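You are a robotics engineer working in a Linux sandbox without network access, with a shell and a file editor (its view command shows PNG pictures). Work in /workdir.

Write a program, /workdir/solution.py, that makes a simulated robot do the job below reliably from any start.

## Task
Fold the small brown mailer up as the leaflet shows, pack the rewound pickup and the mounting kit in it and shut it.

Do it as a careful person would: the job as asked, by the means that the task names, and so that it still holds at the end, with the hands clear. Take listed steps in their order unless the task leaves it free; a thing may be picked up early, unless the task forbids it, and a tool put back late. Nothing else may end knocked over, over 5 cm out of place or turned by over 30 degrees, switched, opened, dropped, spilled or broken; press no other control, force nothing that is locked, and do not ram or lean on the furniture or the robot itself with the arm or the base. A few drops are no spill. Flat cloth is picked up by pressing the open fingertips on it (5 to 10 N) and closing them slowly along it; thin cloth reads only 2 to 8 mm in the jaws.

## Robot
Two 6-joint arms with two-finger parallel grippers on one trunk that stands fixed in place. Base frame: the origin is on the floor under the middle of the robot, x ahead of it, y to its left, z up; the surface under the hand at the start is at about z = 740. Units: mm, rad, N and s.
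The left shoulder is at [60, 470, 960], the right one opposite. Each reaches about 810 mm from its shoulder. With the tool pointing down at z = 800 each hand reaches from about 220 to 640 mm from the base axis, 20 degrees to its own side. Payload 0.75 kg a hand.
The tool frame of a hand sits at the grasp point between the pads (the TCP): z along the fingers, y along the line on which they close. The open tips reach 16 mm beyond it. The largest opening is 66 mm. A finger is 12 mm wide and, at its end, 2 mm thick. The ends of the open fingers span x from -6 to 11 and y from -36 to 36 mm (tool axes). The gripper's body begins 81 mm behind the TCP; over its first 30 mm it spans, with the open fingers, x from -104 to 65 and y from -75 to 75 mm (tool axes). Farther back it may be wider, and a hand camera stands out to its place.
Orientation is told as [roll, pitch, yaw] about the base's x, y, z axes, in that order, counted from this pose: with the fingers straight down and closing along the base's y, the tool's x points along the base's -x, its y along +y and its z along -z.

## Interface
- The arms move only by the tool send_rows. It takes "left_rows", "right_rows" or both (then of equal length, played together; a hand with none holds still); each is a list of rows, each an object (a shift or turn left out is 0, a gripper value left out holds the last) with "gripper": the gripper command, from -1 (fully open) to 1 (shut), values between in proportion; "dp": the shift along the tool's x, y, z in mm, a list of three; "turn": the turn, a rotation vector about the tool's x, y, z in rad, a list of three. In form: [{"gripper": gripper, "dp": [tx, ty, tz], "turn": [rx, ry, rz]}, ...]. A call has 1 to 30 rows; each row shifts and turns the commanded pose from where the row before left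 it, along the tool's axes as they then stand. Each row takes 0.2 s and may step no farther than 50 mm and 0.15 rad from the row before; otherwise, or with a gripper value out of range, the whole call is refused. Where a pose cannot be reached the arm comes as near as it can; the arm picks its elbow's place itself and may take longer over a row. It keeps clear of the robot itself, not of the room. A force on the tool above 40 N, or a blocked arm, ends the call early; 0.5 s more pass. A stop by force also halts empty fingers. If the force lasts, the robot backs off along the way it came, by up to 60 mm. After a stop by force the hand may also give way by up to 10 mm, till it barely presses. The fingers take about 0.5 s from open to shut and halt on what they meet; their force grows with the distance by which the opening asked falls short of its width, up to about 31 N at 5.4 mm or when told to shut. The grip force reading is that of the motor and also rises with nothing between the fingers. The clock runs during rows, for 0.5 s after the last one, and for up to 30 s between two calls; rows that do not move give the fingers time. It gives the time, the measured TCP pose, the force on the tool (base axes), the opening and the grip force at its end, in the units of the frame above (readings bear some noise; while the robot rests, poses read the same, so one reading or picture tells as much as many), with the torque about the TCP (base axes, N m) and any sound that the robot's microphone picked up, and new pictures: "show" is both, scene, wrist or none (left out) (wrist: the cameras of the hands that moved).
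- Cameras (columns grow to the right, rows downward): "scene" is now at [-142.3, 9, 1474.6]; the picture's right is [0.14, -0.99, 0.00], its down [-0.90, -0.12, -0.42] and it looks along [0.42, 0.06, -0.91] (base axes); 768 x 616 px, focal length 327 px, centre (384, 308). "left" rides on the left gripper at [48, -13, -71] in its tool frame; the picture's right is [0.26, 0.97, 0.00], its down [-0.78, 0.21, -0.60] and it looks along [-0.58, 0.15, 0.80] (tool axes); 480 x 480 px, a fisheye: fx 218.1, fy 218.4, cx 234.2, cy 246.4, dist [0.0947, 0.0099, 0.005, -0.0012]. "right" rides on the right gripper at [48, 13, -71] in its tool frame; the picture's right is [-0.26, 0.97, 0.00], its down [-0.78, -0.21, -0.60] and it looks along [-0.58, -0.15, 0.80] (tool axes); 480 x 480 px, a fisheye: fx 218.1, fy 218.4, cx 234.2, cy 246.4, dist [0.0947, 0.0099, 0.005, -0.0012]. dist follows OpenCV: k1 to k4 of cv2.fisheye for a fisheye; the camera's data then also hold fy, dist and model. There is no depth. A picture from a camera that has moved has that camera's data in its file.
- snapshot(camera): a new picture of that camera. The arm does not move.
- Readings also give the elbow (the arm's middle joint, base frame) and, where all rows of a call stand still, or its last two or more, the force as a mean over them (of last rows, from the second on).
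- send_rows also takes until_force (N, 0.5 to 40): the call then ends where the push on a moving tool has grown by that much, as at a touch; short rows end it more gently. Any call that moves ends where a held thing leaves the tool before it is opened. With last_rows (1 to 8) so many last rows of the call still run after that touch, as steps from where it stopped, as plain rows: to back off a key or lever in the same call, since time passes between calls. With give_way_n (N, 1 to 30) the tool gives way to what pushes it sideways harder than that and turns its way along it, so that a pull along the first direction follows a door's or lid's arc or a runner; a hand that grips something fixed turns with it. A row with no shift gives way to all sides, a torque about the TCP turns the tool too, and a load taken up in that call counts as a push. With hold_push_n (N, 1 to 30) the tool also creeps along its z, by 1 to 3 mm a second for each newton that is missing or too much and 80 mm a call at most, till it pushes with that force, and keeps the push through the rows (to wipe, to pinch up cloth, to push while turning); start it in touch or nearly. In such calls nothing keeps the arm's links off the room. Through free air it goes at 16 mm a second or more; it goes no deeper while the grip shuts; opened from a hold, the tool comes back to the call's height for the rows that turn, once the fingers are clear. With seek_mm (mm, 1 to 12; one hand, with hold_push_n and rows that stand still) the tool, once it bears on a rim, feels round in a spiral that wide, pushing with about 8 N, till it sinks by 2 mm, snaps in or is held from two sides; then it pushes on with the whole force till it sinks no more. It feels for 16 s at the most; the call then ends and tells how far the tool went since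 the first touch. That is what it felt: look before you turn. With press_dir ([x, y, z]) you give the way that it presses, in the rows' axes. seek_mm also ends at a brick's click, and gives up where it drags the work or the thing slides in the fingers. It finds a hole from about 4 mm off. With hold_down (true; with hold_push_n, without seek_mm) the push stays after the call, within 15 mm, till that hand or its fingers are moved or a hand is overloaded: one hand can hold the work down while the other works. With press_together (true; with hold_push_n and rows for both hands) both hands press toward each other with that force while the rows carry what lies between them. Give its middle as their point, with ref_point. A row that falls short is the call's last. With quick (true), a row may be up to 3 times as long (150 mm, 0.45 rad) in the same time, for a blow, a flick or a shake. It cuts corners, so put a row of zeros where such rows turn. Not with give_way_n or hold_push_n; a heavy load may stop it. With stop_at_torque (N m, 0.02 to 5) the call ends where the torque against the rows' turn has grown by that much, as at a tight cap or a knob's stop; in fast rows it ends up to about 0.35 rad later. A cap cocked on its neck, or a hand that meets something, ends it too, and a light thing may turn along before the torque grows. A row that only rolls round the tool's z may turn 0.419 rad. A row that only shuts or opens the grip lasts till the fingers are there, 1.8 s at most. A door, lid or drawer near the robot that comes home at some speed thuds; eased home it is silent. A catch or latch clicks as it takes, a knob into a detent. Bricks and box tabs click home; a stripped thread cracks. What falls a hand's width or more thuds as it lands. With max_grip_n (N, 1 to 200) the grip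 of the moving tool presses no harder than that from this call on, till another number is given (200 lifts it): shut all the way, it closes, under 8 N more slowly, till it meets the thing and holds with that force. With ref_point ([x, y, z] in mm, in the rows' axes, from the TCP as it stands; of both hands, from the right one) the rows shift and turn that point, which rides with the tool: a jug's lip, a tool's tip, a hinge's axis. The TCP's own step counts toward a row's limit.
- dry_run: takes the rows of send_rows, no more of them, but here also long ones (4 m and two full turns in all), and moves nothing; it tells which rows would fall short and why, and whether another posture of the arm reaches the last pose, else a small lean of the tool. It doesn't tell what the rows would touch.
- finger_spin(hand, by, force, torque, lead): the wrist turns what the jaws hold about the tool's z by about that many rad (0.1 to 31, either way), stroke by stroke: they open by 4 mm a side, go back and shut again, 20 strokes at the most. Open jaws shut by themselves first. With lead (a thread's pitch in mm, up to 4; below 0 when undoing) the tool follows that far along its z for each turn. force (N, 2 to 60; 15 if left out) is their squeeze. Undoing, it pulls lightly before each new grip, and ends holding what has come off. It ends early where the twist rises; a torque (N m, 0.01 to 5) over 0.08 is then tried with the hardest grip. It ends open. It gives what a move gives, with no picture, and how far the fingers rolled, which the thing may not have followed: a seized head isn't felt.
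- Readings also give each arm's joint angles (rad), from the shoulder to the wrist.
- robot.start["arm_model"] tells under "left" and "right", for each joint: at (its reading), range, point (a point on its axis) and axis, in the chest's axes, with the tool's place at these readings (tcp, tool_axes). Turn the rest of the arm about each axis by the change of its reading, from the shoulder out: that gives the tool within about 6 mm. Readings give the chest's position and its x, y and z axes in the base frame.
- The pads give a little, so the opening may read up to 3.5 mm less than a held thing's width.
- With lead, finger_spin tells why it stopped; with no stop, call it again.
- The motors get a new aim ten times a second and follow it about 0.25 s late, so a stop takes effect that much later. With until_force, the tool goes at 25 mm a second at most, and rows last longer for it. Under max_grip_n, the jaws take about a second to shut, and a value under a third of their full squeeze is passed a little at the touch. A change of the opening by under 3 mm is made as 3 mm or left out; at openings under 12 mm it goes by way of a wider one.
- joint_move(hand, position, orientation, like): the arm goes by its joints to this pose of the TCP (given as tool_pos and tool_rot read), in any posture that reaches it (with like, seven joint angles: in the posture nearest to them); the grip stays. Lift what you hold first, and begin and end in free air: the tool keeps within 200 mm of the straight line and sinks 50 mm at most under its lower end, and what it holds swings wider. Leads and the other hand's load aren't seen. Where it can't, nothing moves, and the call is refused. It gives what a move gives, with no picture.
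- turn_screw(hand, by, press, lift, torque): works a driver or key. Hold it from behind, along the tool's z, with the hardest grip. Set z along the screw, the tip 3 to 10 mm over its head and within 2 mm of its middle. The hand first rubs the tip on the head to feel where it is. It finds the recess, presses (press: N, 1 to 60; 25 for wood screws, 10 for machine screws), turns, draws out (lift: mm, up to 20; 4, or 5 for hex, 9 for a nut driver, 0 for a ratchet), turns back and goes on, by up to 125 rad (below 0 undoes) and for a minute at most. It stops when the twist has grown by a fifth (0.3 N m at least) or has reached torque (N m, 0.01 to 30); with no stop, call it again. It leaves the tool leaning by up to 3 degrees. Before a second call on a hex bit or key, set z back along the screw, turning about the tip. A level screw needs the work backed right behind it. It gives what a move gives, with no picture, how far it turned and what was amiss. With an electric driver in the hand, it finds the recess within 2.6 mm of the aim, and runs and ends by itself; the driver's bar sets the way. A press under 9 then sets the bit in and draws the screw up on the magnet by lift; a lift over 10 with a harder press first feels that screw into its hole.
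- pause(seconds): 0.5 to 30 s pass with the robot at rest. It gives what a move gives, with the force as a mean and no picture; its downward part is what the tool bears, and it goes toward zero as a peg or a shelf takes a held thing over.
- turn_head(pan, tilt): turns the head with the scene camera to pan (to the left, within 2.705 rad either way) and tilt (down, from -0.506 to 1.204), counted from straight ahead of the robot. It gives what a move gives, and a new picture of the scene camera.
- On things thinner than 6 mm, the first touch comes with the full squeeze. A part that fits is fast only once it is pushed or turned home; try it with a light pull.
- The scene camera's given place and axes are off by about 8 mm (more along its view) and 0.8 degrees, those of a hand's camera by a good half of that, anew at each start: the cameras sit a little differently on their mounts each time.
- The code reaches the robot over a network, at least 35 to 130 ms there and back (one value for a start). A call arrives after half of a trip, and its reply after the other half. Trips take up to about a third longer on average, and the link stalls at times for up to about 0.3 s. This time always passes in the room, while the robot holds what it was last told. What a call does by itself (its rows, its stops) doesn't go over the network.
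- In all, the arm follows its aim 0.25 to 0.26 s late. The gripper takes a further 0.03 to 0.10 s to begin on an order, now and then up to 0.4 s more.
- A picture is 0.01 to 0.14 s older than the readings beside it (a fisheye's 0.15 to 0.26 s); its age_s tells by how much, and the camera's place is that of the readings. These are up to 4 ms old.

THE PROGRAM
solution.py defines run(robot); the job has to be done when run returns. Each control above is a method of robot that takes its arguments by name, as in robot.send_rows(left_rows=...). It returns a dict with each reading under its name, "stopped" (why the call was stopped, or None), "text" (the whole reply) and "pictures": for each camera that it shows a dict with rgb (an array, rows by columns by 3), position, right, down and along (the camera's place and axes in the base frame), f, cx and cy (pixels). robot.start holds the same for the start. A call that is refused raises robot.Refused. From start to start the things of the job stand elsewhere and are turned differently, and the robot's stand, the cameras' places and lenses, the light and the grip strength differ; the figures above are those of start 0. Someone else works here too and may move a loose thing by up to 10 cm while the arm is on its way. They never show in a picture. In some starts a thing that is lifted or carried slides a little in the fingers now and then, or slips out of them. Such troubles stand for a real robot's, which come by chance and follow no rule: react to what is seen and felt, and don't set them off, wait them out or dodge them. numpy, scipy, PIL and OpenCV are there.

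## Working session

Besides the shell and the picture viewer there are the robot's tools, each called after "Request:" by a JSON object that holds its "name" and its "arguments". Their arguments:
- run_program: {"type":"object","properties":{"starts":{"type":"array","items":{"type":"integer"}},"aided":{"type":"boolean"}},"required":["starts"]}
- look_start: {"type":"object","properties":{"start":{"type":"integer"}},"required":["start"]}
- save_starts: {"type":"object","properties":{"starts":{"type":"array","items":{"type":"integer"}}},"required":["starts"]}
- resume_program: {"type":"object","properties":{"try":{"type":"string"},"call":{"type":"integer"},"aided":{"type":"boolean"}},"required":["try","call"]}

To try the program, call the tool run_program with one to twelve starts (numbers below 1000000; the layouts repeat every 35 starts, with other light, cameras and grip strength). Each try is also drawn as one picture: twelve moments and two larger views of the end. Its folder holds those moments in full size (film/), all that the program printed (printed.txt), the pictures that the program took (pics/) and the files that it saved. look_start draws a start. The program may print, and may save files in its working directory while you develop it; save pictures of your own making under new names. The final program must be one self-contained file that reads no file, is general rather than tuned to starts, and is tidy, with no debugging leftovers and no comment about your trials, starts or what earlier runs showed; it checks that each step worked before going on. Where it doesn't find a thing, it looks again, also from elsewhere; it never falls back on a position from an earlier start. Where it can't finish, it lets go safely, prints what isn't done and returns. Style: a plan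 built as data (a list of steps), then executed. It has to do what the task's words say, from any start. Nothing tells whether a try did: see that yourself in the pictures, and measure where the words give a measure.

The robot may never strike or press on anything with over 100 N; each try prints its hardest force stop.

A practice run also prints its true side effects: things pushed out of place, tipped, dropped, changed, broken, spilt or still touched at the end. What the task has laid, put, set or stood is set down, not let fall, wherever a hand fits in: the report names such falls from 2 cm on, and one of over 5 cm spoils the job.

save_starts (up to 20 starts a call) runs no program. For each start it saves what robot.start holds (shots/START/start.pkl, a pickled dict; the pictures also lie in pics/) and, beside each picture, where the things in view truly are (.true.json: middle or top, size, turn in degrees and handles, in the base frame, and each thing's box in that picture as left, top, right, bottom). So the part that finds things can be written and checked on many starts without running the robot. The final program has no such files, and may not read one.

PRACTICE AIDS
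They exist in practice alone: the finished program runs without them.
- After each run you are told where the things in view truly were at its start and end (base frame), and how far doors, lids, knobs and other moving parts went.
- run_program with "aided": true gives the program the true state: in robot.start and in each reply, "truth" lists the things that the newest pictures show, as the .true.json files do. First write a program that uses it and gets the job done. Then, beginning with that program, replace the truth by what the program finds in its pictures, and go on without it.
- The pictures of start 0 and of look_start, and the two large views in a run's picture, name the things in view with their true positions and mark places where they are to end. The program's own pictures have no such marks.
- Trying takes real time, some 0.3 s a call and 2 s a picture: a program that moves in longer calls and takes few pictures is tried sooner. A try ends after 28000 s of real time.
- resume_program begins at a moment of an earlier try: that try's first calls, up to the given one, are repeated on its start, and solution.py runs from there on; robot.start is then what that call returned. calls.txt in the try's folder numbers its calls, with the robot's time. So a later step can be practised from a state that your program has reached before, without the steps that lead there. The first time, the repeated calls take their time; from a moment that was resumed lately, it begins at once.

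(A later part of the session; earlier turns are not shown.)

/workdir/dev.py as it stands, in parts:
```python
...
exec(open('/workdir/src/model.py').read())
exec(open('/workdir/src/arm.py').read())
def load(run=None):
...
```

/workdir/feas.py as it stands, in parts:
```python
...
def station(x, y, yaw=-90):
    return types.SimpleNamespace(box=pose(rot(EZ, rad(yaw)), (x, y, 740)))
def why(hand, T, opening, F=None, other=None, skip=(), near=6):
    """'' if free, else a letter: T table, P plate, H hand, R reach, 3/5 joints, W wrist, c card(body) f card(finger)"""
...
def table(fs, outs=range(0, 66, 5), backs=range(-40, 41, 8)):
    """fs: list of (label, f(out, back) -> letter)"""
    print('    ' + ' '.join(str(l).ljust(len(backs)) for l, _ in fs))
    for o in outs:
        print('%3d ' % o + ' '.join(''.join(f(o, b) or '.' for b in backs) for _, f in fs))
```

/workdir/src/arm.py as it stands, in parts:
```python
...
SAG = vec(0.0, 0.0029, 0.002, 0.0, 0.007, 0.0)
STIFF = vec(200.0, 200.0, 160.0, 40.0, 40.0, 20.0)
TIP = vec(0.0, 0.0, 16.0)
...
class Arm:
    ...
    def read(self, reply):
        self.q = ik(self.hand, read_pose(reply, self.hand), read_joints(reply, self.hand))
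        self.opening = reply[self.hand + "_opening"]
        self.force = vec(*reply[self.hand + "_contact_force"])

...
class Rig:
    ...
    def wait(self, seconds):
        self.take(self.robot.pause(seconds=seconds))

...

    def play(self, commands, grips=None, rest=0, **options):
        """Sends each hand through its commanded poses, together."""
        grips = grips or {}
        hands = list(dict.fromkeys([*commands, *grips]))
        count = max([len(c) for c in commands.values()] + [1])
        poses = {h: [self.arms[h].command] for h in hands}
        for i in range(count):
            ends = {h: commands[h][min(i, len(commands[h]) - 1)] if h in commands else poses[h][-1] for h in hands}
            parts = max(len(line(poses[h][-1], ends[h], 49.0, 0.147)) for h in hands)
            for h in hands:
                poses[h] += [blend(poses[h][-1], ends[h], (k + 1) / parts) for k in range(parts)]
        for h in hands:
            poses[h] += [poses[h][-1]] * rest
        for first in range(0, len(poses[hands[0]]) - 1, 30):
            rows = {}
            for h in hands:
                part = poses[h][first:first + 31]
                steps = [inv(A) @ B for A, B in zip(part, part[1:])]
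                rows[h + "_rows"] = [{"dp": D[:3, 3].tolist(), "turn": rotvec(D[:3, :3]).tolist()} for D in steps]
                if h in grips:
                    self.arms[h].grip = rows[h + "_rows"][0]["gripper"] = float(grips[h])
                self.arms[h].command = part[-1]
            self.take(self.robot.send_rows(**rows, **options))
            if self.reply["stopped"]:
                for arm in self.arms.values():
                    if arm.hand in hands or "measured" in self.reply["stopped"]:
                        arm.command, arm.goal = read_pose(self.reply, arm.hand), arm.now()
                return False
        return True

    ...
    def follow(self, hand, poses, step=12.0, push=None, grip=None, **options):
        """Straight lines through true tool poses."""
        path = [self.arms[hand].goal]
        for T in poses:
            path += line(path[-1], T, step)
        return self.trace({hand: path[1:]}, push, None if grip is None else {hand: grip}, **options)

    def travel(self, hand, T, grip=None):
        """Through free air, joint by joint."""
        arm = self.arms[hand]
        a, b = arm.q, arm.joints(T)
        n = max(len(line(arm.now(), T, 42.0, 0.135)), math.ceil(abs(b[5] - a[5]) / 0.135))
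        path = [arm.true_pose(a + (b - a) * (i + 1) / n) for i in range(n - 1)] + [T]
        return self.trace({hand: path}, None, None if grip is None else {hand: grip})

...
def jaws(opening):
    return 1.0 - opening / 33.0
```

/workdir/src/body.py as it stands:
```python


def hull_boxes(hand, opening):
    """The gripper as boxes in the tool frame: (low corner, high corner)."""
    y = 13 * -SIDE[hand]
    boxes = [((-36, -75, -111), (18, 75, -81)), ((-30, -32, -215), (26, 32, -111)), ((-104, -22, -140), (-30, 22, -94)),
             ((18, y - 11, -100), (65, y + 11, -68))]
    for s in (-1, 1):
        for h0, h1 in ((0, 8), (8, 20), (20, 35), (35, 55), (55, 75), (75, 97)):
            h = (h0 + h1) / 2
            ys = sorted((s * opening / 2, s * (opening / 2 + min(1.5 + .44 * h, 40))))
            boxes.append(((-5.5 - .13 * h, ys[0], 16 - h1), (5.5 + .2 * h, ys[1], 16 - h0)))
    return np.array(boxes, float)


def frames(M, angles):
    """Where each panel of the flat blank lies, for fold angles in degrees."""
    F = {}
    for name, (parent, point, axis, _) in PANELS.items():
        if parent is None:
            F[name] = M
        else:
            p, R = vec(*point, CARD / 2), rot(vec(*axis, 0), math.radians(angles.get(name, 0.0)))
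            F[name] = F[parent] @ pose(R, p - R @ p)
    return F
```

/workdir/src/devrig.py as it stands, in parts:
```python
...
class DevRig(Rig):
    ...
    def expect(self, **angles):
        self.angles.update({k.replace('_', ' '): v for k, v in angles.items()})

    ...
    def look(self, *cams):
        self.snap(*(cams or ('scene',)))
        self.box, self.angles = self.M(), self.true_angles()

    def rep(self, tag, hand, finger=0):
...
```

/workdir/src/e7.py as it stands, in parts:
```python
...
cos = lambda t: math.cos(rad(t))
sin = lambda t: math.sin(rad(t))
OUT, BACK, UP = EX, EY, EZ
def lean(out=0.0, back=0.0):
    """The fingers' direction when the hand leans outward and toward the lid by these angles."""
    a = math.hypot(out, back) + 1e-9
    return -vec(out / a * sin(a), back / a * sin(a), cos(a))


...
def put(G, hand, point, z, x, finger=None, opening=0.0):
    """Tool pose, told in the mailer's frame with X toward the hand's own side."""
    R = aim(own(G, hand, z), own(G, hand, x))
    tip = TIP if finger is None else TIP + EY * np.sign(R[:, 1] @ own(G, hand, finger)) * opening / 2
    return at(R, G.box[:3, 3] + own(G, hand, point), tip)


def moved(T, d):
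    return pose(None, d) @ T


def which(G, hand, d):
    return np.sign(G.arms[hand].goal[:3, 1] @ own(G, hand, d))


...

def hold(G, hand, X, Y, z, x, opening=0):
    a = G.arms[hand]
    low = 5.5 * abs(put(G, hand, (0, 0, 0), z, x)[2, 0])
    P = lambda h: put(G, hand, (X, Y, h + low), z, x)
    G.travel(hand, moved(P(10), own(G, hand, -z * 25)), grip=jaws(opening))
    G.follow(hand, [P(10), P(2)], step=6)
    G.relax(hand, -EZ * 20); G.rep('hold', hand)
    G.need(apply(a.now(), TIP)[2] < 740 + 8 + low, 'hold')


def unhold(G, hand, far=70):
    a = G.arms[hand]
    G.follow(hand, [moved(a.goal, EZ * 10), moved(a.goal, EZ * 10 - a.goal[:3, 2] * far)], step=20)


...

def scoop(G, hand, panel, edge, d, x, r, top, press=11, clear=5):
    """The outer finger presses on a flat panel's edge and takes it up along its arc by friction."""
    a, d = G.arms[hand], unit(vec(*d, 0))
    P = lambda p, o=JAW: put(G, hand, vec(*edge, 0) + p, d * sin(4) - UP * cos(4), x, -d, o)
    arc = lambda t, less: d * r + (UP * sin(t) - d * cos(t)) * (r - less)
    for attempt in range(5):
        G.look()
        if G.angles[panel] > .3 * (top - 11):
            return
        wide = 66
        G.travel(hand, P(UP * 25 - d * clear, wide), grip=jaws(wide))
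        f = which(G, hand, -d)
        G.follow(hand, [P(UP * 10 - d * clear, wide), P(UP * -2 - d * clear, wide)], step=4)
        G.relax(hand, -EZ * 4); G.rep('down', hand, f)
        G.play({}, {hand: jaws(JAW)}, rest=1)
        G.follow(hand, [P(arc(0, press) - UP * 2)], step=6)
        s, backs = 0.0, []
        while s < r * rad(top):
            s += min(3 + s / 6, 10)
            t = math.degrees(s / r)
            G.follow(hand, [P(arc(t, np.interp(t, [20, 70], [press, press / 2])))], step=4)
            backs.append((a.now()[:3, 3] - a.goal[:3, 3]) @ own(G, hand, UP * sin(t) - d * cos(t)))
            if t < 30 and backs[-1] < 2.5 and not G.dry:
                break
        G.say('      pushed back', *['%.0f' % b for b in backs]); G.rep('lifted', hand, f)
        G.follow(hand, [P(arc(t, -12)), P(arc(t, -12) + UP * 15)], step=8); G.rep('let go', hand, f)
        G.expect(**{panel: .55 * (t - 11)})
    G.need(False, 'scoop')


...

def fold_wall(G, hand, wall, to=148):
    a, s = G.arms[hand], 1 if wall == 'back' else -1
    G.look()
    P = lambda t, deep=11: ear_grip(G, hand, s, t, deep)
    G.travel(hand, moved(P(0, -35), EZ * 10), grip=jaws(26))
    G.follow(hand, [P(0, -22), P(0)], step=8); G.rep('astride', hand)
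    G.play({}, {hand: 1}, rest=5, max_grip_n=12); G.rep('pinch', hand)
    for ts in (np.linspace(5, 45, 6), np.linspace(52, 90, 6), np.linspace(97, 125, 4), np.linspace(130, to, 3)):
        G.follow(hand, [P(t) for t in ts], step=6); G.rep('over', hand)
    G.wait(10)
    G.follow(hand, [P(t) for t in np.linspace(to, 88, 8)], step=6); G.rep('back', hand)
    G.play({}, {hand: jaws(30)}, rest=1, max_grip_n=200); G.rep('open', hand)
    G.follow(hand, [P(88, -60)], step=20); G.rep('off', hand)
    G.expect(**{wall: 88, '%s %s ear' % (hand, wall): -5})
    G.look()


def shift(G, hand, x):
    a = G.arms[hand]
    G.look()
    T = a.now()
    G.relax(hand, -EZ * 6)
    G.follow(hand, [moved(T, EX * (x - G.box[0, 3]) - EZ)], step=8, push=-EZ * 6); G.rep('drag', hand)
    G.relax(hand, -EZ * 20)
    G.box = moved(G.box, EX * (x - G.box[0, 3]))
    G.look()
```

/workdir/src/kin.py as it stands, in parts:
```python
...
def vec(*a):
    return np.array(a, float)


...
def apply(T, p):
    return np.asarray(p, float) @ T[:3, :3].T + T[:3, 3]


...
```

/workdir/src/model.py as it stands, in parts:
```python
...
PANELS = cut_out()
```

```bash
cd /workdir; python3 - <<'E'
s=open('src/arm.py').read()
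s=s.replace("STIFF = vec(200.0, 200.0, 160.0, 40.0, 40.0, 20.0)","STIFF = vec(130.0, 185.0, 400.0, 90.0, 110.0, 20.0)")
open('src/arm.py','w').write(s)
s=open('src/e7.py').read()
s=s.replace("rest=5, max_grip_n=12)","rest=3)").replace(", max_grip_n=200","").replace("def fold_wall(G, hand, wall, to=148)","def fold_wall(G, hand, wall, to=152)")
s+='''def sweep_ear(G, hand, wall, to=143):
    s, name = 1 if wall == 'back' else -1, '%s %s ear' % (hand, wall)
    G.look()
    t = G.angles[wall]

    def P(phi, up=0.0):
        t1 = np.interp(phi, [10, 50, 110, 140], [t, t + 5, t + 5, t - 2])
        u, inward = vec(0, s * cos(t1), sin(t1)), vec(0, -s * sin(t1), cos(t1))
        e, m = OUT * cos(phi) + inward * sin(phi), OUT * sin(phi) - inward * cos(phi)
        front = np.interp(phi, [30, 130], [0, 17]) if s > 0 else 0
        return put(G, hand, vec(80, s * 51.5, 1.5 + up) + u * 22 + e * 33 + m * (2.5 + 4.5 * abs(cos(phi))), lean(45, -front), s * BACK)
    phi = G.angles[name] - 28
    back = lambda T, d: moved(T, -T[:3, 2] * d)
    G.travel(hand, back(P(phi), 50), grip=1)
    G.follow(hand, [P(phi)], step=12); G.rep('behind', hand)
    for ps in (np.linspace(phi, 60, 7)[1:], np.linspace(72, to, 7)):
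        G.follow(hand, [P(p) for p in ps], step=8); G.rep('sweep', hand)
    G.wait(10)
    G.follow(hand, [P(p) for p in np.linspace(to, 70, 6)] + [back(P(70), 70)], step=15); G.rep('off', hand)
    G.expect(**{name: 87})


def lift_side(G, hand):
    scoop(G, hand, hand + ' inner', (205.7, -22), (-1, 0), BACK, 60, 75, done=lambda: sum(G.angles[hand + k] for k in (' outer', ' top', ' inner')) > 18)


def side_point(a, b, c, rho, off):
    """A point off the inner wall's outer face, for the angles of the side's three creases."""
    d = lambda t: vec(cos(t), 0, sin(t))
    return vec(83.2, 0, 1.5) + d(a) * 59.1 + d(a + b) * 6.7 + d(a + b + c) * rho + d(a + b + c - 90) * off


def roll_side(G, hand, wide=34):
    G.look()
    a0, b0, c0 = (G.angles[hand + k] for k in (' outer', ' top', ' inner'))
    P = lambda p, out, o=0.0: put(G, hand, p + vec(0, -4, 0), lean(out, -16), BACK, -OUT, o)
    edge = side_point(a0, b0, c0, 59, 0)
    first = vec(edge[0] + 10, 0, max(edge[2] - 30, 5))
    G.travel(hand, P(first + vec(5, 0, 60), 28), grip=1)
    G.follow(hand, [P(first, 28)]); G.rep('before', hand)
    S = lambda a, g=86: side_point(a, g / 2, g / 2, 23, 3)
    G.follow(hand, [P(first * .6 + S(8) * .4 + UP * 5, 28), P(S(8), 28)], step=6); G.rep('up', hand)
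    G.follow(hand, [P(S(a), 28) for a in (20, 30, 40)], step=6); G.rep('up', hand)
    G.follow(hand, [P(S(a), np.interp(a, [40, 75], [28, 0])) for a in (50, 60, 70)], step=6); G.rep('up', hand)
    for o in (wide / 3, wide * 2 / 3, wide):
        G.follow(hand, [P(S(70), 4, o)], step=4, grip=jaws(o))
    G.rep('open', hand)
    G.follow(hand, [P(S(a), 0, wide) for a in (80, 90)], step=6); G.rep('up', hand, which(G, hand, -OUT))
    G.follow(hand, [P(vec(55, 0, z), 0, wide) for z in (55, 42)], step=5); G.rep('down', hand, which(G, hand, -OUT))
    G.follow(hand, [P(vec(80 - wide / 2, 0, 18), 0, wide)], step=5); G.rep('down', hand, which(G, hand, -OUT))
    G.play({}, {hand: 1}, rest=5); G.rep('shut', hand)
    G.play({}, {hand: jaws(wide)}, rest=2); G.rep('open', hand)
    G.follow(hand, [moved(G.arms[hand].goal, -G.arms[hand].goal[:3, 2] * 70)], step=20); G.rep('off', hand)
    G.expect(**{hand + k: 90 for k in (' outer', ' top', ' inner')})
    G.look('scene', hand)


'''
s=s.replace("press=11, clear=5):","press=11, clear=5, done=None):").replace("if G.angles[panel] > .3 * (top - 11):","if done() if done else G.angles[panel] > .3 * (top - 11):")
open('src/e7.py','w').write(s)
E
cat > src/e8.py <<'E'
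STEPS = [(begin,), (board, -330), (drag, 308, 20, -90), (ready, 'left', -BACK), (hold, 'right', 71, -27, lean(47, 3), OUT, 46),
         (lift_ear, 'left', 'back'), (fold_wall, 'left', 'back'), (shift, 'right', 400), (ready, 'left', -BACK),
         (lift_ear, 'left', 'front'), (unhold, 'right'), (hold, 'right', 71, 0, lean(50), OUT, 28), (fold_wall, 'left', 'front'),
         (sweep_ear, 'left', 'front'), (ready, 'left', BACK), (sweep_ear, 'left', 'back'), (ready, 'left', BACK), (lift_side, 'left'), (roll_side, 'left')
         ]


E
./mk -r 021 23 kin.py cam.py model.py body.py arm.py devrig.py e7.py e8.py; ./dry 17 18| grep -v board
```

```text
-- 7 shift   shift:775 r:rbe/-4 0 r:rw/rail 0 r:rw/d405 0
-- 10 unhold   unhold:705 r:rw/rail 0
-- 11 hold   hold:698 r:rw/rail 0
-- 13 sweep_ear   sweep_ear:797 l:lw/d405 0
-- 13 sweep_ear   sweep_ear:799 l:lw/d405 0
      down l q [-0.67  0.58  1.82 -0.06  0.76  2.49] tip [-178.  -22.    0.]
      lifted l q [-0.74  0.53  1.67 -0.04  0.96  2.39] tip [-134.  -22.   55.]
      let go l q [-0.74  0.47  1.66 -0.03  1.03  2.39] tip [-137.  -22.   87.]
      before l q [-0.46  0.48  2.21 -1.59  0.36 -2.18] tip [-206.   -4.    8.]
      up l q [-0.61  0.44  2.09 -1.14  0.31 -2.77] tip [-147.   -4.   38.]
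-- 18 roll_side   roll_side:823 l:JOINT5 3.1
      up l q [-0.68  0.4   2.02 -0.76  0.35  3.07] tip [-118.   -4.   67.]
      up l q [-0.89  0.54  1.61  0.27  0.84  2.04] tip [-81.  -4.  75.]
      open l q [-0.87  0.5   1.68  0.27  0.8   2.06] tip [-98.  -4.  74.]
      up l q [-0.92  0.6   1.53  0.32  0.93  2.  ] tip [-73.  -4.  70.]
      down l q [-0.92  0.65  1.54  0.34  0.87  1.98] tip [-72.  -4.  42.]
      down l q [-0.91  0.68  1.58  0.36  0.8   1.96] tip [-80.  -4.  18.]
      shut l q [-0.91  0.68  1.58  0.36  0.8   1.96] tip [-80.  -4.  18.]
      open l q [-0.91  0.68  1.58  0.36  0.8   1.96] tip [-80.  -4.  18.]
      off l q [-0.95  0.52  1.6   0.32  0.94  1.98] tip [-80. -23.  85.]
```

```bash
cd /workdir; python3 - <<'E'
s=open('src/e7.py').read()
s=s.replace("lean(45, -front), s * BACK)","lean(45, -front), BACK)")
i,j=s.index('def roll_side'),s.index("    for o in (wide / 3")
s=s[:i]+'''def roll_side(G, hand, wide=34):
    G.look()
    a0, b0, c0 = (G.angles[hand + k] for k in (' outer', ' top', ' inner'))
    P = lambda p, o=0.0: put(G, hand, p + vec(0, -4, 0), lean(*(np.interp(p[0], [90, 150], v) for v in ([0, 10], [-16, 0]))), BACK, -OUT, o)
    edge = side_point(a0, b0, c0, 59, 0)
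    first = vec(edge[0] + 19, 0, max(edge[2] - 30, 5))
    G.travel(hand, P(first + vec(5, 0, 60)), grip=1)
    G.follow(hand, [P(first)]); G.rep('before', hand)
    S = lambda a, g=86: side_point(a, g / 2, g / 2, 23, 3)
    G.follow(hand, [P(first - OUT * 8), P(first * .5 + S(12) * .5 + UP * 4), P(S(12))], step=6); G.rep('up', hand)
    G.follow(hand, [P(S(a)) for a in (20, 30, 40)], step=6); G.rep('up', hand)
    G.follow(hand, [P(S(a)) for a in (50, 60, 70)], step=6); G.rep('up', hand)
'''+s[j:].replace("P(S(70), 4, o)","P(S(70), o)").replace(", 0, wide)",", wide)")
open('src/e7.py','w').write(s)
E
sed -i "s/(sweep_ear, 'left', 'front'), (ready, 'left', BACK), (sweep_ear/(ready, 'left', BACK), (sweep_ear, 'left', 'front'), (sweep_ear/" src/e8.py
./mk -r 021 23 kin.py cam.py model.py body.py arm.py devrig.py e7.py e8.py; ./dry 13 14 15 16 18| grep -v board
```

```text
-- 7 shift   shift:775 r:rbe/-4 0 r:rw/rail 0 r:rw/d405 0
-- 10 unhold   unhold:705 r:rw/rail 0
-- 11 hold   hold:698 r:rw/rail 0
      behind l q [-0.61  0.54  2.16 -1.63  0.68 -2.29] tip [-104.  -75.   23.]
      sweep l q [-0.54  0.62  1.97 -1.43  0.71 -2.47] tip [-101.  -24.   22.]
      sweep l q [-0.64  0.65  1.88 -1.42  0.67 -2.58] tip [-57. -28.  25.]
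      off l q [-0.43  0.45  2.05 -1.25  0.79 -2.58] tip [-145.  -21.   71.]
      behind l q [-0.43  0.8   1.56 -1.11  0.85 -2.77] tip [-104.   75.   23.]
      sweep l q [-0.51  0.67  1.85 -1.4   0.69 -2.51] tip [-101.   24.   22.]
      sweep l q [-0.65  0.67  1.87 -1.87  0.49 -2.19] tip [-57.  28.  25.]
      off l q [-0.42  0.48  2.01 -1.33  0.72 -2.53] tip [-144.   13.   71.]
      before l q [-0.52  0.53  1.9  -0.23  0.71  2.77] tip [-215.   -4.    8.]
      up l q [-0.67  0.54  1.73 -0.13  0.83  2.53] tip [-145.   -4.   42.]
      up l q [-0.79  0.51  1.67  0.09  0.86  2.26] tip [-118.   -4.   67.]
      up l q [-0.91  0.57  1.56  0.32  0.93  2.01] tip [-81.  -4.  75.]
      open l q [-0.89  0.53  1.62  0.32  0.89  2.03] tip [-98.  -4.  75.]
      up l q [-0.92  0.6   1.53  0.32  0.93  2.  ] tip [-73.  -4.  70.]
      down l q [-0.92  0.65  1.54  0.34  0.87  1.98] tip [-72.  -4.  42.]
      down l q [-0.91  0.68  1.58  0.36  0.8   1.96] tip [-80.  -4.  18.]
      shut l q [-0.91  0.68  1.58  0.36  0.8   1.96] tip [-80.  -4.  18.]
      open l q [-0.91  0.68  1.58  0.36  0.8   1.96] tip [-80.  -4.  18.]
      off l q [-0.95  0.52  1.6   0.32  0.94  1.98] tip [-80. -23.  85.]
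```

Request:
{"name": "resume_program", "arguments": {"try": "021_start7", "call": 23, "aided": true}}

```text
start 7: the program ran to its end; ended at 162 s after 78 calls; force stops 0; side effects: parcel goods was pushed out of place; picture: runs/033_start7/film.png
truly, at the start (base frame, mm): small brown mailer middle [302.0, 68.0, 741.0], turned -88.0 degrees; rewound pickup middle [410.0, -174.0, 756.0], turned 130.0 degrees; small brown mailer inside top [306.0, 68.0, 743.0], turned -88.0 degrees; mounting kit middle [347.0, -226.0, 756.0], turned 130.0 degrees; small brown mailer back wall middle [383.0, 71.0, 741.0], turned to -0.0 degrees (shut 90.0, open 0.0); small brown mailer left back ear middle [378.0, 173.0, 741.0], turned to 0.0 degrees (shut 90.0, open 0.0); small brown mailer left outer wall middle [298.0, 181.0, 741.0], turned to -0.0 degrees (shut 90.0, open 0.0); small brown mailer front wall middle [222.0, 65.0, 741.0], turned to 0.0 degrees (shut 90.0, open 0.0); small brown mailer left wall top middle [297.0, 214.0, 741.0], turned to -0.0 degrees (shut 90.0, open 0.0); small brown mailer left front ear middle [219.0, 168.0, 741.0], turned to -0.0 degrees (shut 90.0, open 0.0); small brown mailer lid middle [463.0, 74.0, 741.0], turned to -0.0 degrees (shut 90.0, open 0.0); small brown mailer right back ear middle [385.0, -31.0, 741.0], turned to 0.0 degrees (shut 90.0, open 0.0); small brown mailer left lid wing middle [459.0, 167.0, 741.0], turned to 0.0 degrees (shut 90.0, open 0.0); small brown mailer left inner wall middle [296.0, 246.0, 741.0], turned to -0.0 degrees (shut 90.0, open 0.0); small brown mailer right outer wall middle [306.0, -45.0, 741.0], turned to -0.0 degrees (shut 90.0, open 0.0); small brown mailer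 right front ear middle [226.0, -37.0, 741.0], turned to -0.0 degrees (shut 90.0, open 0.0)
truly, at the end (base frame, mm): small brown mailer middle [378.0, 23.0, 741.0], turned -84.0 degrees; rewound pickup middle [412.0, -306.0, 756.0], turned 126.0 degrees; small brown mailer inside top [382.0, 23.0, 743.0], turned -84.0 degrees; mounting kit middle [346.0, -354.0, 756.0], turned 126.0 degrees; small brown mailer right outer wall middle [389.0, -90.0, 742.0], turned to 0.6 degrees (shut 90.0, open 0.0); small brown mailer right back ear middle [455.0, -72.0, 765.0], turned to -10.6 degrees (shut 90.0, open 0.0); small brown mailer right wall top middle [392.0, -122.0, 742.0], turned to -0.0 degrees (shut 90.0, open 0.0); small brown mailer right front ear middle [328.0, -85.0, 768.0], turned to -6.8 degrees (shut 90.0, open 0.0); small brown mailer left front ear middle [309.0, 119.0, 768.0], turned to -4.1 degrees (shut 90.0, open 0.0); small brown mailer right inner wall middle [396.0, -154.0, 743.0], turned to -0.0 degrees (shut 90.0, open 0.0); small brown mailer back wall middle [442.0, 29.0, 768.0], turned to 64.5 degrees (shut 90.0, open 0.0); small brown mailer front wall middle [320.0, 17.0, 770.0], turned to 76.0 degrees (shut 90.0, open 0.0); small brown mailer right lid wing middle [488.0, -60.0, 839.0], turned to -7.9 degrees (shut 90.0, open 0.0); small brown mailer left wall top middle [364.0, 168.0, 742.0], turned to -0.0 degrees (shut 90.0, open 0.0); small brown mailer left inner wall middle [361.0, 200.0, 742.0], turned to -0.0 degrees (shut 90.0, open 0.0); small brown mailer left outer wall middle [367.0, 135.0, 742.0], turned to 0.1 degrees (shut 90.0, open 0.0)
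truly, parts that move: small brown mailer back wall turns from 90 (shut) to 0 (open) degrees: -0 at the start, -0 to 125.6 on the way, 64.5 at the end; small brown mailer left back ear turns from 90 (shut) to 0 (open) degrees: 0 at the start, -31.9 to 73.5 on the way, 0.5 at the end; small brown mailer left outer wall turns from 90 (shut) to 0 (open) degrees: -0 at the start, -0 to 0.3 on the way, 0.1 at the end; small brown mailer front wall turns from 90 (shut) to 0 (open) degrees: 0 at the start, 0 to 134.9 on the way, 76 at the end; small brown mailer left wall top turns from 90 (shut) to 0 (open) degrees: -0 at the start, -0 to -0 on the way, -0 at the end; small brown mailer left front ear turns from 90 (shut) to 0 (open) degrees: -0 at the start, -38.1 to 80 on the way, -4.1 at the end; small brown mailer lid turns from 90 (shut) to 0 (open) degrees: -0 at the start, -0 to -0 on the way, -0 at the end; small brown mailer right back ear turns from 90 (shut) to 0 (open) degrees: 0 at the start, -24.9 to 0.5 on the way, -10.6 at the end
```

```bash
cd /workdir; ./o
```

```text
-- 4 hold ['right', 71, -27, v, v, 46] from call 23 t 29.7
 27 hold    r at 68 -27 9 err 0 -0 -1 F -4 0 14 op 46/0 |  | 304 23 -91  base/-0
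-- 5 lift_ear ['left', 'back'] from call 27 t 40.5
 31 down    l at -132 75 -1 err -0 -0 -0 F -5 -4 2 op 66/0 |  | 304 23 -91  back/-0
      pushed back 7 6 7 6 6 5 4 4 4 5
 43 lifted  l at -94 74 44 err -2 4 5 F -13 -10 7 op 42/1 | lbe=74 | 306 21 -93  lbe/+0
 44 let go  l at -94 72 72 err 1 1 0 F 0 -1 -8 op 42/0 | lbe=35 | 306 21 -93  
-- 6 fold_wall ['left', 'back'] from call 45 t 58.0
 48 astride l at -98 75 17 err -1 -0 -1 F -5 -8 7 op 26/0 |  | 306 21 -93  
 49 pinch   l at -97 76 18 err 1 0 1 F -6 -7 8 op 2/31 | lbe=41 | 306 21 -93  lbe/-2
 50 over    l at -98 66 30 err 1 8 6 F 6 11 -7 op 5/31 | back=24 lbe=36 | 305 22 -92 2 lbe/-1
 51 over    l at -106 54 21 err -0 2 3 F -8 -8 12 op 2/31 | back=88 lbe=-1 | 306 22 -93  lbe/+0
 52 over    l at -103 55 25 err -1 3 2 F 4 9 -7 op 3/31 | back=117 lbe=-25 rw=-10 | 306 21 -93  lbe/+0
 53 over    l at -100 53 27 err -3 8 2 F 5 13 -7 op 6/31 | back=125 lbe=-31 rbe=-24 rw=-22 | 304 22 -92  lbe/+1
 55 back    l at -106 53 20 err 0 0 2 F -4 3 2 op 2/31 | back=87 lbe=0 rbe=-12 rw=-8 | 305 21 -93  lbe/+0
 56 open    l at -105 53 19 err 1 -1 1 F 1 2 1 op 30/0 | back=71 | 305 21 -93  lbe/-2
 57 off     l at -157 52 67 err 1 -1 1 F 4 8 -9 op 30/0 |  | 305 21 -93  
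-- 7 shift ['right', 400] from call 58 t 95.2
 61 drag    r at 62 -20 8 err -5 -5 0 F 3 -14 15 op 45/0 | back=64 | 369 24 -76  base/-0
-- 8 ready ['left', v] from call 63 t 99.9
-- 9 lift_ear ['left', 'front'] from call 64 t 102.8
 68 down    l at -131 -77 -1 err -0 -0 0 F -10 -4 2 op 66/0 |  | 369 24 -76  front/-0
      pushed back 5 5 4 3 3 1 1 3 4 5
 80 lifted  l at -88 -77 45 err 4 -2 6 F -14 -5 10 op 42/2 | lfe=80 | 371 21 -75  lfe/+0
 81 let go  l at -93 -75 71 err 2 0 -1 F 0 0 -8 op 42/0 | lfe=38 | 371 21 -75  
-- 10 unhold ['right'] from call 82 t 120.5
-- 11 hold ['right', 71, 0, v, v, 28] from call 83 t 122.4
 86 hold    r at 70 2 9 err -0 0 -0 F -1 4 19 op 28/0 |  | 370 21 -75  base/+0
-- 12 fold_wall ['left', 'front'] from call 86 t 126.3
   ?? fold_wall:757 l:PLATE 25
   ?? fold_wall:758 l:PLATE 16
 89 astride l at -96 -74 18 err 1 1 0 F -6 -1 7 op 26/0 |  | 370 21 -75  PLATE20
 90 pinch   l at -95 -74 19 err 3 2 1 F -11 -3 9 op 2/32 | lfe=43 | 370 21 -75  lfe/+1 PLATE20
   ?? fold_wall:761 l:PLATE 21
 91 over    l at -97 -65 25 err 4 -11 1 F -9 -9 12 op 6/31 | front=20 lfe=40 | 370 21 -75  lfe/+2
 92 over    l at -104 -50 22 err 3 1 4 F -1 1 12 op 2/31 | front=89 lfe=0 | 370 21 -75  lfe/+2 PLATE22
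 93 over    l at -101 -52 24 err 2 0 1 F -6 1 -4 op 3/31 | front=115 lfe=-23 rfe=-21 | 371 20 -76  lfe/-2 PLATE5
   !! 94 stopped in row 4 (left hand): the arm was blocked (hand on the robot's body); the commande []
 94 over    l at -99 -51 26 err 0 0 0 F 1 3 2 op 2/31 | front=124 lfe=-32 | 373 19 -79  lfe/-0 PLATE9
   ?? fold_wall:763 l:PLATE -1
   !! 96 stopped in row 7 (left hand): the arm was blocked (hand on the robot's body); the commande []
 96 back    l at -97 -48 28 err 0 0 0 F 2 1 -3 op 3/31 | front=135 lfe=-38 rfe=-17 | 372 19 -82  lfe/-0 PLATE13
 97 open    l at -97 -52 28 err 0 -1 -0 F 2 -1 1 op 30/1 | front=93 lfe=-8 rfe=-7 | 375 19 -82  lfe/+2 PLATE13
   ?? fold_wall:765 l:PLATE 8
 98 off     l at -145 -82 73 err 2 1 6 F 6 6 -10 op 30/0 | front=76 lfe=-4 | 378 23 -84  PLATE16
FAILED blank moved
```

```bash
cd /workdir
python3 - <<'E'
s=open('src/e7.py').read()
s=s.replace("def fold_wall(G, hand, wall, to=152)","def fold_wall(G, hand, wall, to=160)")
i,j=s.index('def shift'),s.index('def sweep_ear')
s=s[:i]+s[j:]
s=s.replace('''def hold(G, hand, X, Y, z, x, opening=0):
    a = G.arms[hand]
''','''def hold(G, hand, X, Y, z, x, opening=0):
    a = G.arms[hand]
    if apply(a.goal, TIP)[2] < 755:
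        unhold(G, hand, 15)
''')
open('src/e7.py','w').write(s)
E
cat > src/e8.py <<'E'
BASE, FLAP = (69, 0, lean(49), OUT, 30), (134, 0, lean(44), OUT, 60)
STEPS = [(begin,), (board, -330), (drag, 308, 20, -90), (ready, 'left', -BACK), (hold, 'right', 69, 15, lean(47), OUT, 60),
         (lift_ear, 'left', 'back'), (hold, 'right', *FLAP), (fold_wall, 'left', 'back'), (unhold, 'right'), (drag, 385, 15, -90, (150, 0)), (ready, 'left', -BACK),
         (hold, 'right', 69, -27, lean(47), OUT, 46), (lift_ear, 'left', 'front'), (hold, 'right', *FLAP), (fold_wall, 'left', 'front'),
         (ready, 'left', BACK), (sweep_ear, 'left', 'front'), (sweep_ear, 'left', 'back'), (hold, 'right', *BASE), (ready, 'left', BACK), (lift_side, 'left'), (roll_side, 'left')
         ]


E
./mk -r 021 23 kin.py cam.py model.py body.py arm.py devrig.py e7.py e8.py; ./dry | grep -v board
```

```text
-- 9 drag   drag:684 l:lw/cam 0 r:rw/cam 0
-- 18 hold   hold:700 r:rw/rail 0
```

Request:
{"name": "resume_program", "arguments": {"try": "021_start7", "call": 23, "aided": true}}

```text
start 7: the program ran to its end; ended at 330 s after 150 calls; force stops 1, the hardest at 45 N; side effects: parcel goods was pushed out of place; pickup mailer is still touched; picture: runs/034_start7/film.png
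truly, at the start (base frame, mm): small brown mailer middle [302.0, 68.0, 741.0], turned -88.0 degrees; rewound pickup middle [410.0, -174.0, 756.0], turned 130.0 degrees; small brown mailer inside top [306.0, 68.0, 743.0], turned -88.0 degrees; mounting kit middle [347.0, -226.0, 756.0], turned 130.0 degrees; small brown mailer back wall middle [383.0, 71.0, 741.0], turned to -0.0 degrees (shut 90.0, open 0.0); small brown mailer left back ear middle [378.0, 173.0, 741.0], turned to 0.0 degrees (shut 90.0, open 0.0); small brown mailer left outer wall middle [298.0, 181.0, 741.0], turned to -0.0 degrees (shut 90.0, open 0.0); small brown mailer front wall middle [222.0, 65.0, 741.0], turned to 0.0 degrees (shut 90.0, open 0.0); small brown mailer left wall top middle [297.0, 214.0, 741.0], turned to -0.0 degrees (shut 90.0, open 0.0); small brown mailer left front ear middle [219.0, 168.0, 741.0], turned to -0.0 degrees (shut 90.0, open 0.0); small brown mailer lid middle [463.0, 74.0, 741.0], turned to -0.0 degrees (shut 90.0, open 0.0); small brown mailer right back ear middle [385.0, -31.0, 741.0], turned to 0.0 degrees (shut 90.0, open 0.0); small brown mailer left lid wing middle [459.0, 167.0, 741.0], turned to 0.0 degrees (shut 90.0, open 0.0); small brown mailer left inner wall middle [296.0, 246.0, 741.0], turned to -0.0 degrees (shut 90.0, open 0.0); small brown mailer right outer wall middle [306.0, -45.0, 741.0], turned to -0.0 degrees (shut 90.0, open 0.0); small brown mailer right front ear middle [226.0, -37.0, 741.0], turned to -0.0 degrees (shut 90.0, open 0.0)
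truly, at the end (base frame, mm): small brown mailer middle [379.0, 11.0, 741.0], turned -91.0 degrees; rewound pickup middle [412.0, -306.0, 756.0], turned 126.0 degrees; small brown mailer inside top [383.0, 10.0, 743.0], turned -91.0 degrees; mounting kit middle [346.0, -354.0, 756.0], turned 126.0 degrees; small brown mailer right outer wall middle [377.0, -102.0, 742.0], turned to 0.1 degrees (shut 90.0, open 0.0); small brown mailer right back ear middle [437.0, -93.0, 768.0], turned to -1.0 degrees (shut 90.0, open 0.0); small brown mailer right wall top middle [376.0, -135.0, 742.0], turned to 0.1 degrees (shut 90.0, open 0.0); small brown mailer right front ear middle [315.0, -90.0, 768.0], turned to -9.8 degrees (shut 90.0, open 0.0); small brown mailer back wall middle [439.0, 9.0, 770.0], turned to 73.1 degrees (shut 90.0, open 0.0); small brown mailer right inner wall middle [375.0, -167.0, 742.0], turned to 0.1 degrees (shut 90.0, open 0.0); small brown mailer front wall middle [321.0, 12.0, 770.0], turned to 77.1 degrees (shut 90.0, open 0.0); small brown mailer left inner wall middle [382.0, 131.0, 817.0], turned to 58.3 degrees (shut 90.0, open 0.0); small brown mailer right lid wing middle [460.0, -85.0, 846.0], turned to 0.0 degrees (shut 90.0, open 0.0); small brown mailer left front ear middle [345.0, 96.0, 774.0], turned to 77.8 degrees (shut 90.0, open 0.0); small brown mailer left lid wing middle [464.0, 102.0, 846.0], turned to 0.1 degrees (shut 90.0, open 0.0); small brown mailer left wall top middle [382.0, 137.0, 787.0], turned to 1.3 degrees (shut 90.0, open 0.0)
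truly, parts that move: small brown mailer back wall turns from 90 (shut) to 0 (open) degrees: -0 at the start, -0 to 141.3 on the way, 73.1 at the end; small brown mailer left back ear turns from 90 (shut) to 0 (open) degrees: 0 at the start, -39.2 to 135.8 on the way, 83.4 at the end; small brown mailer left outer wall turns from 90 (shut) to 0 (open) degrees: -0 at the start, -0 to 90 on the way, 73.8 at the end; small brown mailer front wall turns from 90 (shut) to 0 (open) degrees: 0 at the start, 0 to 146.2 on the way, 77.1 at the end; small brown mailer left wall top turns from 90 (shut) to 0 (open) degrees: -0 at the start, -0.5 to 14.2 on the way, 1.3 at the end; small brown mailer left front ear turns from 90 (shut) to 0 (open) degrees: -0 at the start, -38.6 to 131.3 on the way, 77.8 at the end; small brown mailer lid turns from 90 (shut) to 0 (open) degrees: -0 at the start, -0 to 0.2 on the way, 0.1 at the end; small brown mailer right back ear turns from 90 (shut) to 0 (open) degrees: 0 at the start, -10.7 to 0.3 on the way, -1 at the end
```

```bash
cd /workdir; ./o
```

```text
-- 4 hold ['right', 69, 15, v, v, 60] from call 23 t 29.7
 27 hold    r at 67 16 9 err -0 0 -0 F -2 1 17 op 60/0 |  | 304 25 -91  
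-- 5 lift_ear ['left', 'back'] from call 27 t 40.4
 31 down    l at -132 76 -1 err 0 -0 -0 F -4 -2 1 op 66/0 |  | 304 25 -91  back/-0
      pushed back 6 5 6 6 5 4 4 4 4 5
 43 lifted  l at -94 74 44 err -2 3 4 F -14 -10 6 op 42/1 | lbe=72 | 306 22 -93  lbe/+0
 44 let go  l at -95 72 72 err 1 1 -0 F 0 -1 -8 op 42/0 | lbe=34 | 306 22 -93  
-- 6 hold ['right', 134, 0, v, v, 60] from call 45 t 57.9
 49 hold    r at 133 -2 9 err -1 -0 -0 F -1 -1 17 op 60/0 |  | 305 24 -92  
-- 7 fold_wall ['left', 'back'] from call 49 t 63.0
 52 astride l at -98 75 18 err 0 -1 0 F -5 -8 7 op 26/0 |  | 305 24 -92  
 53 pinch   l at -96 75 19 err 2 0 1 F -5 -7 8 op 2/31 | lbe=42 | 305 24 -92  lbe/-2
 54 over    l at -99 67 31 err 1 7 6 F 8 14 -7 op 5/31 | back=23 lbe=35 | 303 24 -91 2 lbe/-1
 55 over    l at -106 54 21 err 0 1 3 F -7 -11 12 op 2/31 | back=87 lbe=-1 | 304 24 -92  lbe/+0
 56 over    l at -103 54 24 err -0 2 1 F 4 9 -8 op 2/31 | back=119 lbe=-28 lo=3 ro=-10 rt=8 | 304 24 -92 3 lbe/+0
 57 over    l at -99 49 27 err -2 9 4 F 5 16 -8 op 4/31 | back=140 lbe=-38 rbe=-5 ro=-8 | 303 24 -91 2 lbe/+1
 59 back    l at -106 53 20 err 0 -0 2 F -5 3 5 op 2/32 | back=87 lbe=0 rbe=-1 ro=-0 rt=0 | 304 24 -92  lbe/+0
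 60 open    l at -105 52 19 err 1 -1 1 F -1 -0 2 op 30/0 | back=83 | 304 24 -92  lw/cam
 61 off     l at -158 52 66 err 0 -1 -0 F 5 8 -9 op 30/0 |  | 304 24 -92  
-- 8 unhold ['right'] from call 62 t 100.7
-- 9 drag [385, 15, -90, (150, 0)] from call 63 t 102.4
 69 drag    l at -151 0 3 err 1 -3 -0 F -8 -15 17 op 0/24 | back=78 lo=0 | 378 13 -91  lt/+0 li/+0
-- 10 ready ['left', v] from call 71 t 117.8
-- 11 hold ['right', 69, -27, v, v, 46] from call 72 t 120.9
 76 hold    r at 67 -27 8 err 0 0 -1 F 1 -2 20 op 46/0 |  | 378 13 -91  base/+0 front/+0
-- 12 lift_ear ['left', 'front'] from call 76 t 131.7
 80 down    l at -132 -76 -1 err -0 -0 -0 F -2 -0 3 op 66/0 |  | 378 13 -91  front/-0
      pushed back 8 7 6 6 5 5 5 1 -1 -0
 92 lifted  l at -91 -75 40 err -1 0 -0 F -13 -7 3 op 42/1 | lfe=77 | 378 12 -91  lfe/+0
 93 let go  l at -91 -74 73 err 2 1 1 F -0 -0 -7 op 42/0 | lfe=37 | 378 12 -91  
-- 13 hold ['right', 134, 0, v, v, 60] from call 94 t 149.5
 98 hold    r at 133 1 8 err -0 1 -0 F 2 1 21 op 59/0 |  | 378 12 -90  ro/+0
-- 14 fold_wall ['left', 'front'] from call 98 t 154.6
101 astride l at -97 -76 18 err 1 -1 0 F -7 -5 6 op 26/0 |  | 378 12 -90  
102 pinch   l at -95 -76 19 err 2 -0 1 F -7 -6 9 op 2/31 | lfe=42 | 378 12 -90  lfe/+2
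103 over    l at -97 -67 25 err 3 -11 1 F -10 -19 12 op 6/31 | front=20 lfe=40 | 379 12 -90  lfe/+2
104 over    l at -105 -51 23 err 2 2 5 F -0 4 8 op 2/31 | front=88 lfe=-1 | 379 12 -90  lfe/+2
105 over    l at -101 -51 26 err 2 2 3 F -4 -2 -6 op 2/32 | front=119 lfe=-28 ro=-9 rt=7 | 379 12 -90 2 lfe/+2
106 over    l at -97 -43 27 err 1 -5 3 F -15 -17 15 op 4/31 | front=141 lfe=-38 rfe=-7 | 379 12 -90 2 lfe/+2
108 back    l at -103 -50 23 err 3 2 5 F -7 -9 12 op 2/31 | front=88 lfe=2 rfe=-10 ro=-0 rt=1 | 378 13 -90  lfe/+0
109 open    l at -104 -50 19 err 2 2 1 F -3 -3 6 op 30/0 |  | 378 13 -90  
110 off     l at -159 -54 66 err -0 -2 -0 F 6 7 -9 op 30/0 |  | 378 13 -90  
-- 15 ready ['left', v] from call 111 t 190.2
-- 16 sweep_ear ['left', 'front'] from call 113 t 202.4
118 behind  l at -106 -74 23 err 0 -1 0 F -7 -5 6 op 0/24 |  | 378 13 -90  
119 sweep   l at -99 -26 21 err 1 -1 -1 F -7 -8 6 op 0/24 | lfe=60 | 378 13 -90  lfe/+1
120 sweep   l at -59 -28 25 err -2 1 -0 F 6 10 -9 op 0/24 | front=78 lfe=130 | 378 13 -90  lfe/-0
122 off     l at -144 -23 71 err 0 -2 -1 F 6 8 -8 op 0/24 | lfe=78 | 378 13 -90  
-- 17 sweep_ear ['left', 'back'] from call 122 t 240.2
125 behind  l at -107 76 19 err -1 -0 -0 F -6 -10 6 op 0/24 |  | 378 13 -90  
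126 sweep   l at -102 29 25 err -1 1 -1 F 3 11 -9 op 0/24 | lbe=52 | 378 13 -90  lbe/+1
127 sweep   l at -58 31 27 err -0 -2 -1 F -9 -8 5 op 0/25 | back=69 lbe=133 | 378 13 -90  lbe/+0
129 off     l at -144 15 74 err 1 -2 -2 F 6 9 -8 op 0/24 | lbe=80 | 379 13 -90  
-- 18 hold ['right', 69, 0, v, v, 30] from call 129 t 261.8
133 hold    r at 66 1 9 err -0 1 -1 F -3 7 17 op 30/0 |  | 377 12 -90  base/+0
-- 19 ready ['left', v] from call 133 t 266.8
-- 20 lift_side ['left'] from call 136 t 284.8
140 down    l at -211 -22 -1 err 0 -0 -0 F 1 1 4 op 66/1 |  | 378 12 -90  lo/+0 lt/+0
      pushed back 8 8 8 8 7 6 5 5 3 2 0 -0
154 lifted  l at -158 -23 53 err -2 1 -0 F -11 -8 3 op 42/1 | li=65 lt=14 | 378 11 -91  li/-1
155 let go  l at -159 -24 87 err 0 -0 1 F -0 -1 -7 op 42/0 | li=30 lt=-0 | 378 11 -91  
-- 21 roll_side ['left'] from call 156 t 304.5
159 before  l at -219 -6 4 err -0 -2 -1 F -2 -5 5 op 0/23 |  | 378 11 -91  
160 up      l at -146 -4 43 err -1 1 0 F -9 -9 4 op 0/21 | li=83 lo=6 lt=11 | 379 10 -91  li/+2
161 up      l at -121 -5 66 err -2 0 -0 F -6 -1 -5 op 0/23 | lo=31 | 379 10 -91  li/+1
162 up      l at -82 -5 76 err -1 0 1 F -13 -8 2 op 0/22 | li=88 lo=53 | 379 10 -91  li/-0
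165 open    l at -98 -5 77 err 1 -0 2 F 12 9 -3 op 34/0 |  | 379 10 -91  li/+0
166 up      l at -57 -5 71 err -0 0 1 F -12 -7 2 op 34/0 | lfe=83 li=92 lo=70 | 379 10 -91  li/+0
167 down    l at -48 -4 64 err 7 1 21 F -0 -4 26 op 34/2 | lbe=94 li=103 lo=75 | 379 10 -91  li/-0
   !! 168 stopped in row 6 (left hand): the force on the tool passed its limit at 45 N (the readings []
168 down    l at -35 -5 65 err 0 0 0 F -3 -3 3 op 34/0 | back=73 lbe=125 lfe=89 lo=88 | 379 10 -91  li/-0
169 shut    l at -53 -4 64 err -1 1 0 F -5 -4 -0 op 0/24 | lbe=90 li=90 lt=7 | 379 10 -91  li/-0
170 open    l at -52 -5 64 err -1 1 0 F -5 -2 0 op 34/0 | lbe=83 lfe=84 li=102 lo=74 | 379 11 -91  li/-0
171 off     l at -56 -25 139 err 0 3 9 F 12 8 -3 op 34/0 | lfe=78 li=58 lt=1 | 379 11 -91  
```

```bash
cd /workdir
cat > /tmp/f1.py <<'E'
exec(open('/workdir/feas.py').read())
G = station(380, 12)
F = frames(G.box, {'back': 85, 'front': 85})
H = put(G, 'right', (69, 0, 6), lean(49), OUT)
def f(X, z, sg, op=40):
    return ('%d,%d' % (X, z), lambda o, b: why('left', put(G, 'left', (X, 0, z), lean(o, b), sg * BACK), op, F, ('right', H, 30), skip=list(PANELS)))
for sg in (1, -1):
    table([f(X, z, sg) for X, z in ((210, 5), (150, 40), (100, 60), (70, 60), (80, 40), (80, 18))], range(-5, 41, 5), range(-40, 11, 5))
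E
python3 /tmp/f1.py
```

```text
    210,5       150,40      100,60      70,60       80,40       80,18      
 -5 ........... ........... ........ccc ........ccc .......cccc .......cccc
  0 ........... ........... ........ccc ........ccc .......cccc .......cccc
  5 ...WW...... ........... ........ccc ........ccc .......cccc .......cccc
 10 ..WWWW..... ........... .........cc ........ccc .......cccc .......cccc
 15 ..WWWWW5555 ..WWW...... .........cc ........ccc .......cccc ...W...cccc
 20 ..3WWWW5555 ..WWWW...55 .WWWW...... ..WW...cccc ..WWW..cccc ..WWWW.cccc
 25 333WWW...55 ..WWWW55555 .WWWWW...55 .WWWWW.cccc .WWWWW.ccc5 ..WWWW.c555
 30 T3......... .33WWW..555 ..WWWW55555 .WWWWW55555 ..WWWW55555 ..WWWWW5555
 35 TT......... 33......... .3WWWW.5555 ..WWWW55555 .33WWW..555 .33WWW...55
 40 TTTT....... 33......... 33......... 333WW...c55 333........ TT3........
    210,5       150,40      100,60      70,60       80,40       80,18      
 -5 ........... ..........c .....cccccc .....cccccc .....cccccc ....ccccccc
  0 ........... ........... ........... .....cccccc .....cccccc ....ccccccc
  5 ...WW...... ........... ........... .....cccccc .....cccccc ....ccccccc
 10 55WWWW..... ........... ........... ......ccccc ........ccc .....cccccc
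 15 .5WWWWW.... 5.WWW...... ........... ..........c ........ccc ...W.cccccc
 20 ..3WWWW.... 55WWWW..... 5WWWW...... ..WW....... 5.WWW....cc 55WWWWccccc
 25 333WWW..... ..WWWW..... 5WWWWW..... 5WWWWW..... 5WWWWW...cc ..WWWWccccc
 30 33......... .33WWW..... ..WWWW..... .WWWWW..... ..WWWW...cc ..WWWWWcccc
 35 T3......... 33......... .3WWWW..... ..WWWW..... .33WWW...cc .33WWW..ccc
 40 TTT........ 33......... 33......... 333WW...... 333........ T33........
```

```bash
cd /workdir; python3 - <<'E'
s=open('src/arm.py').read()
s=s.replace('''        for h in hands:
            poses[h] += [poses[h][-1]] * rest
''','''        moving = len(poses[hands[0]]) - 1
        ramps = {h: np.linspace(self.arms[h].grip if ramp else g, g, moving + 1)[1:] for h, g in grips.items()}
        for h in hands:
            poses[h] += [poses[h][-1]] * rest
''').replace('''                if h in grips:
                    self.arms[h].grip = rows[h + "_rows"][0]["gripper"] = float(grips[h])
''','''                for row, grip in zip(rows[h + "_rows"], ramps.get(h, [])[first:]):
                    self.arms[h].grip = row["gripper"] = float(grip)
''').replace("def play(self, commands, grips=None, rest=0, **options)","def play(self, commands, grips=None, rest=0, ramp=False, **options)")
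open('src/arm.py','w').write(s)
s=open('src/e7.py').read()
i,j=s.index('def roll_side'),s.index("    G.play({}, {hand: 1}, rest=5); G.rep('shut'")
s=s[:i]+'''def roll_side(G, hand):
    G.look()
    a0, b0, c0 = (G.angles[hand + k] for k in (' outer', ' top', ' inner'))
    P = lambda X, z, out, front, o=0.0: put(G, hand, (X, -2, z), lean(out, -front), BACK, -OUT, o)
    X0, _, z0 = side_point(a0, b0, c0, 59, 0)
    X0, z0 = X0 + 19, max(z0 - 30, 5)
    G.travel(hand, P(X0 + 5, z0 + 60, 10, 0), grip=1)
    G.follow(hand, [P(X0, z0, 10, 0)]); G.rep('before', hand)
    G.follow(hand, [P(X0 - 10, z0, 10, 0), P(172, 25, 10, 0), P(142, 48, 11, 2), P(118, 68, 13, 6)], step=7); G.rep('up', hand)
    wide = 34
    for X, z, out, front, o in ((90, 78, 16, 10, 66), (55, 74, 17, 12, 66), (50, 66, 17, 12, 38), (52, 50, 6, 15, 34), (58, 25, 0, 16, 29), (66, 18, 0, 16, 24)):
        G.follow(hand, [P(X, z, out, front, o)], step=5, grip=jaws(o), ramp=True); G.rep('roll', hand, which(G, hand, -OUT))
'''+s[j:]
open('src/e7.py','w').write(s)
E
./mk -r 034 156 kin.py cam.py model.py body.py arm.py devrig.py e7.py e8.py; ./dry 21| grep -v board
```

```text
-- 9 drag   drag:686 l:lw/cam 0 r:rw/cam 0
-- 18 hold   hold:702 r:rw/rail 0
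      before l q [-0.55  0.51  1.94 -0.23  0.68  2.75] tip [-215.   -2.    8.]
      up l q [-0.75  0.46  1.77 -0.12  0.75  2.44] tip [-118.   -2.   68.]
      roll l q [-0.75  0.42  1.86 -0.14  0.61  2.45] tip [-122.   -2.   69.]
      roll l q [-0.81  0.48  1.79 -0.08  0.58  2.33] tip [-87.  -2.  64.]
      roll l q [-0.84  0.52  1.73 -0.06  0.6   2.29] tip [-68.  -2.  60.]
      roll l q [-0.92  0.59  1.62  0.25  0.76  2.01] tip [-69.  -2.  48.]
      roll l q [-0.95  0.67  1.56  0.36  0.83  1.93] tip [-72.  -2.  25.]
      roll l q [-0.94  0.68  1.59  0.36  0.8   1.92] tip [-78.  -2.  18.]
      shut l q [-0.94  0.68  1.59  0.36  0.8   1.92] tip [-78.  -2.  18.]
      open l q [-0.94  0.68  1.59  0.36  0.8   1.92] tip [-78.  -2.  18.]
      off l q [-0.98  0.52  1.61  0.33  0.94  1.94] tip [-78. -21.  85.]
```

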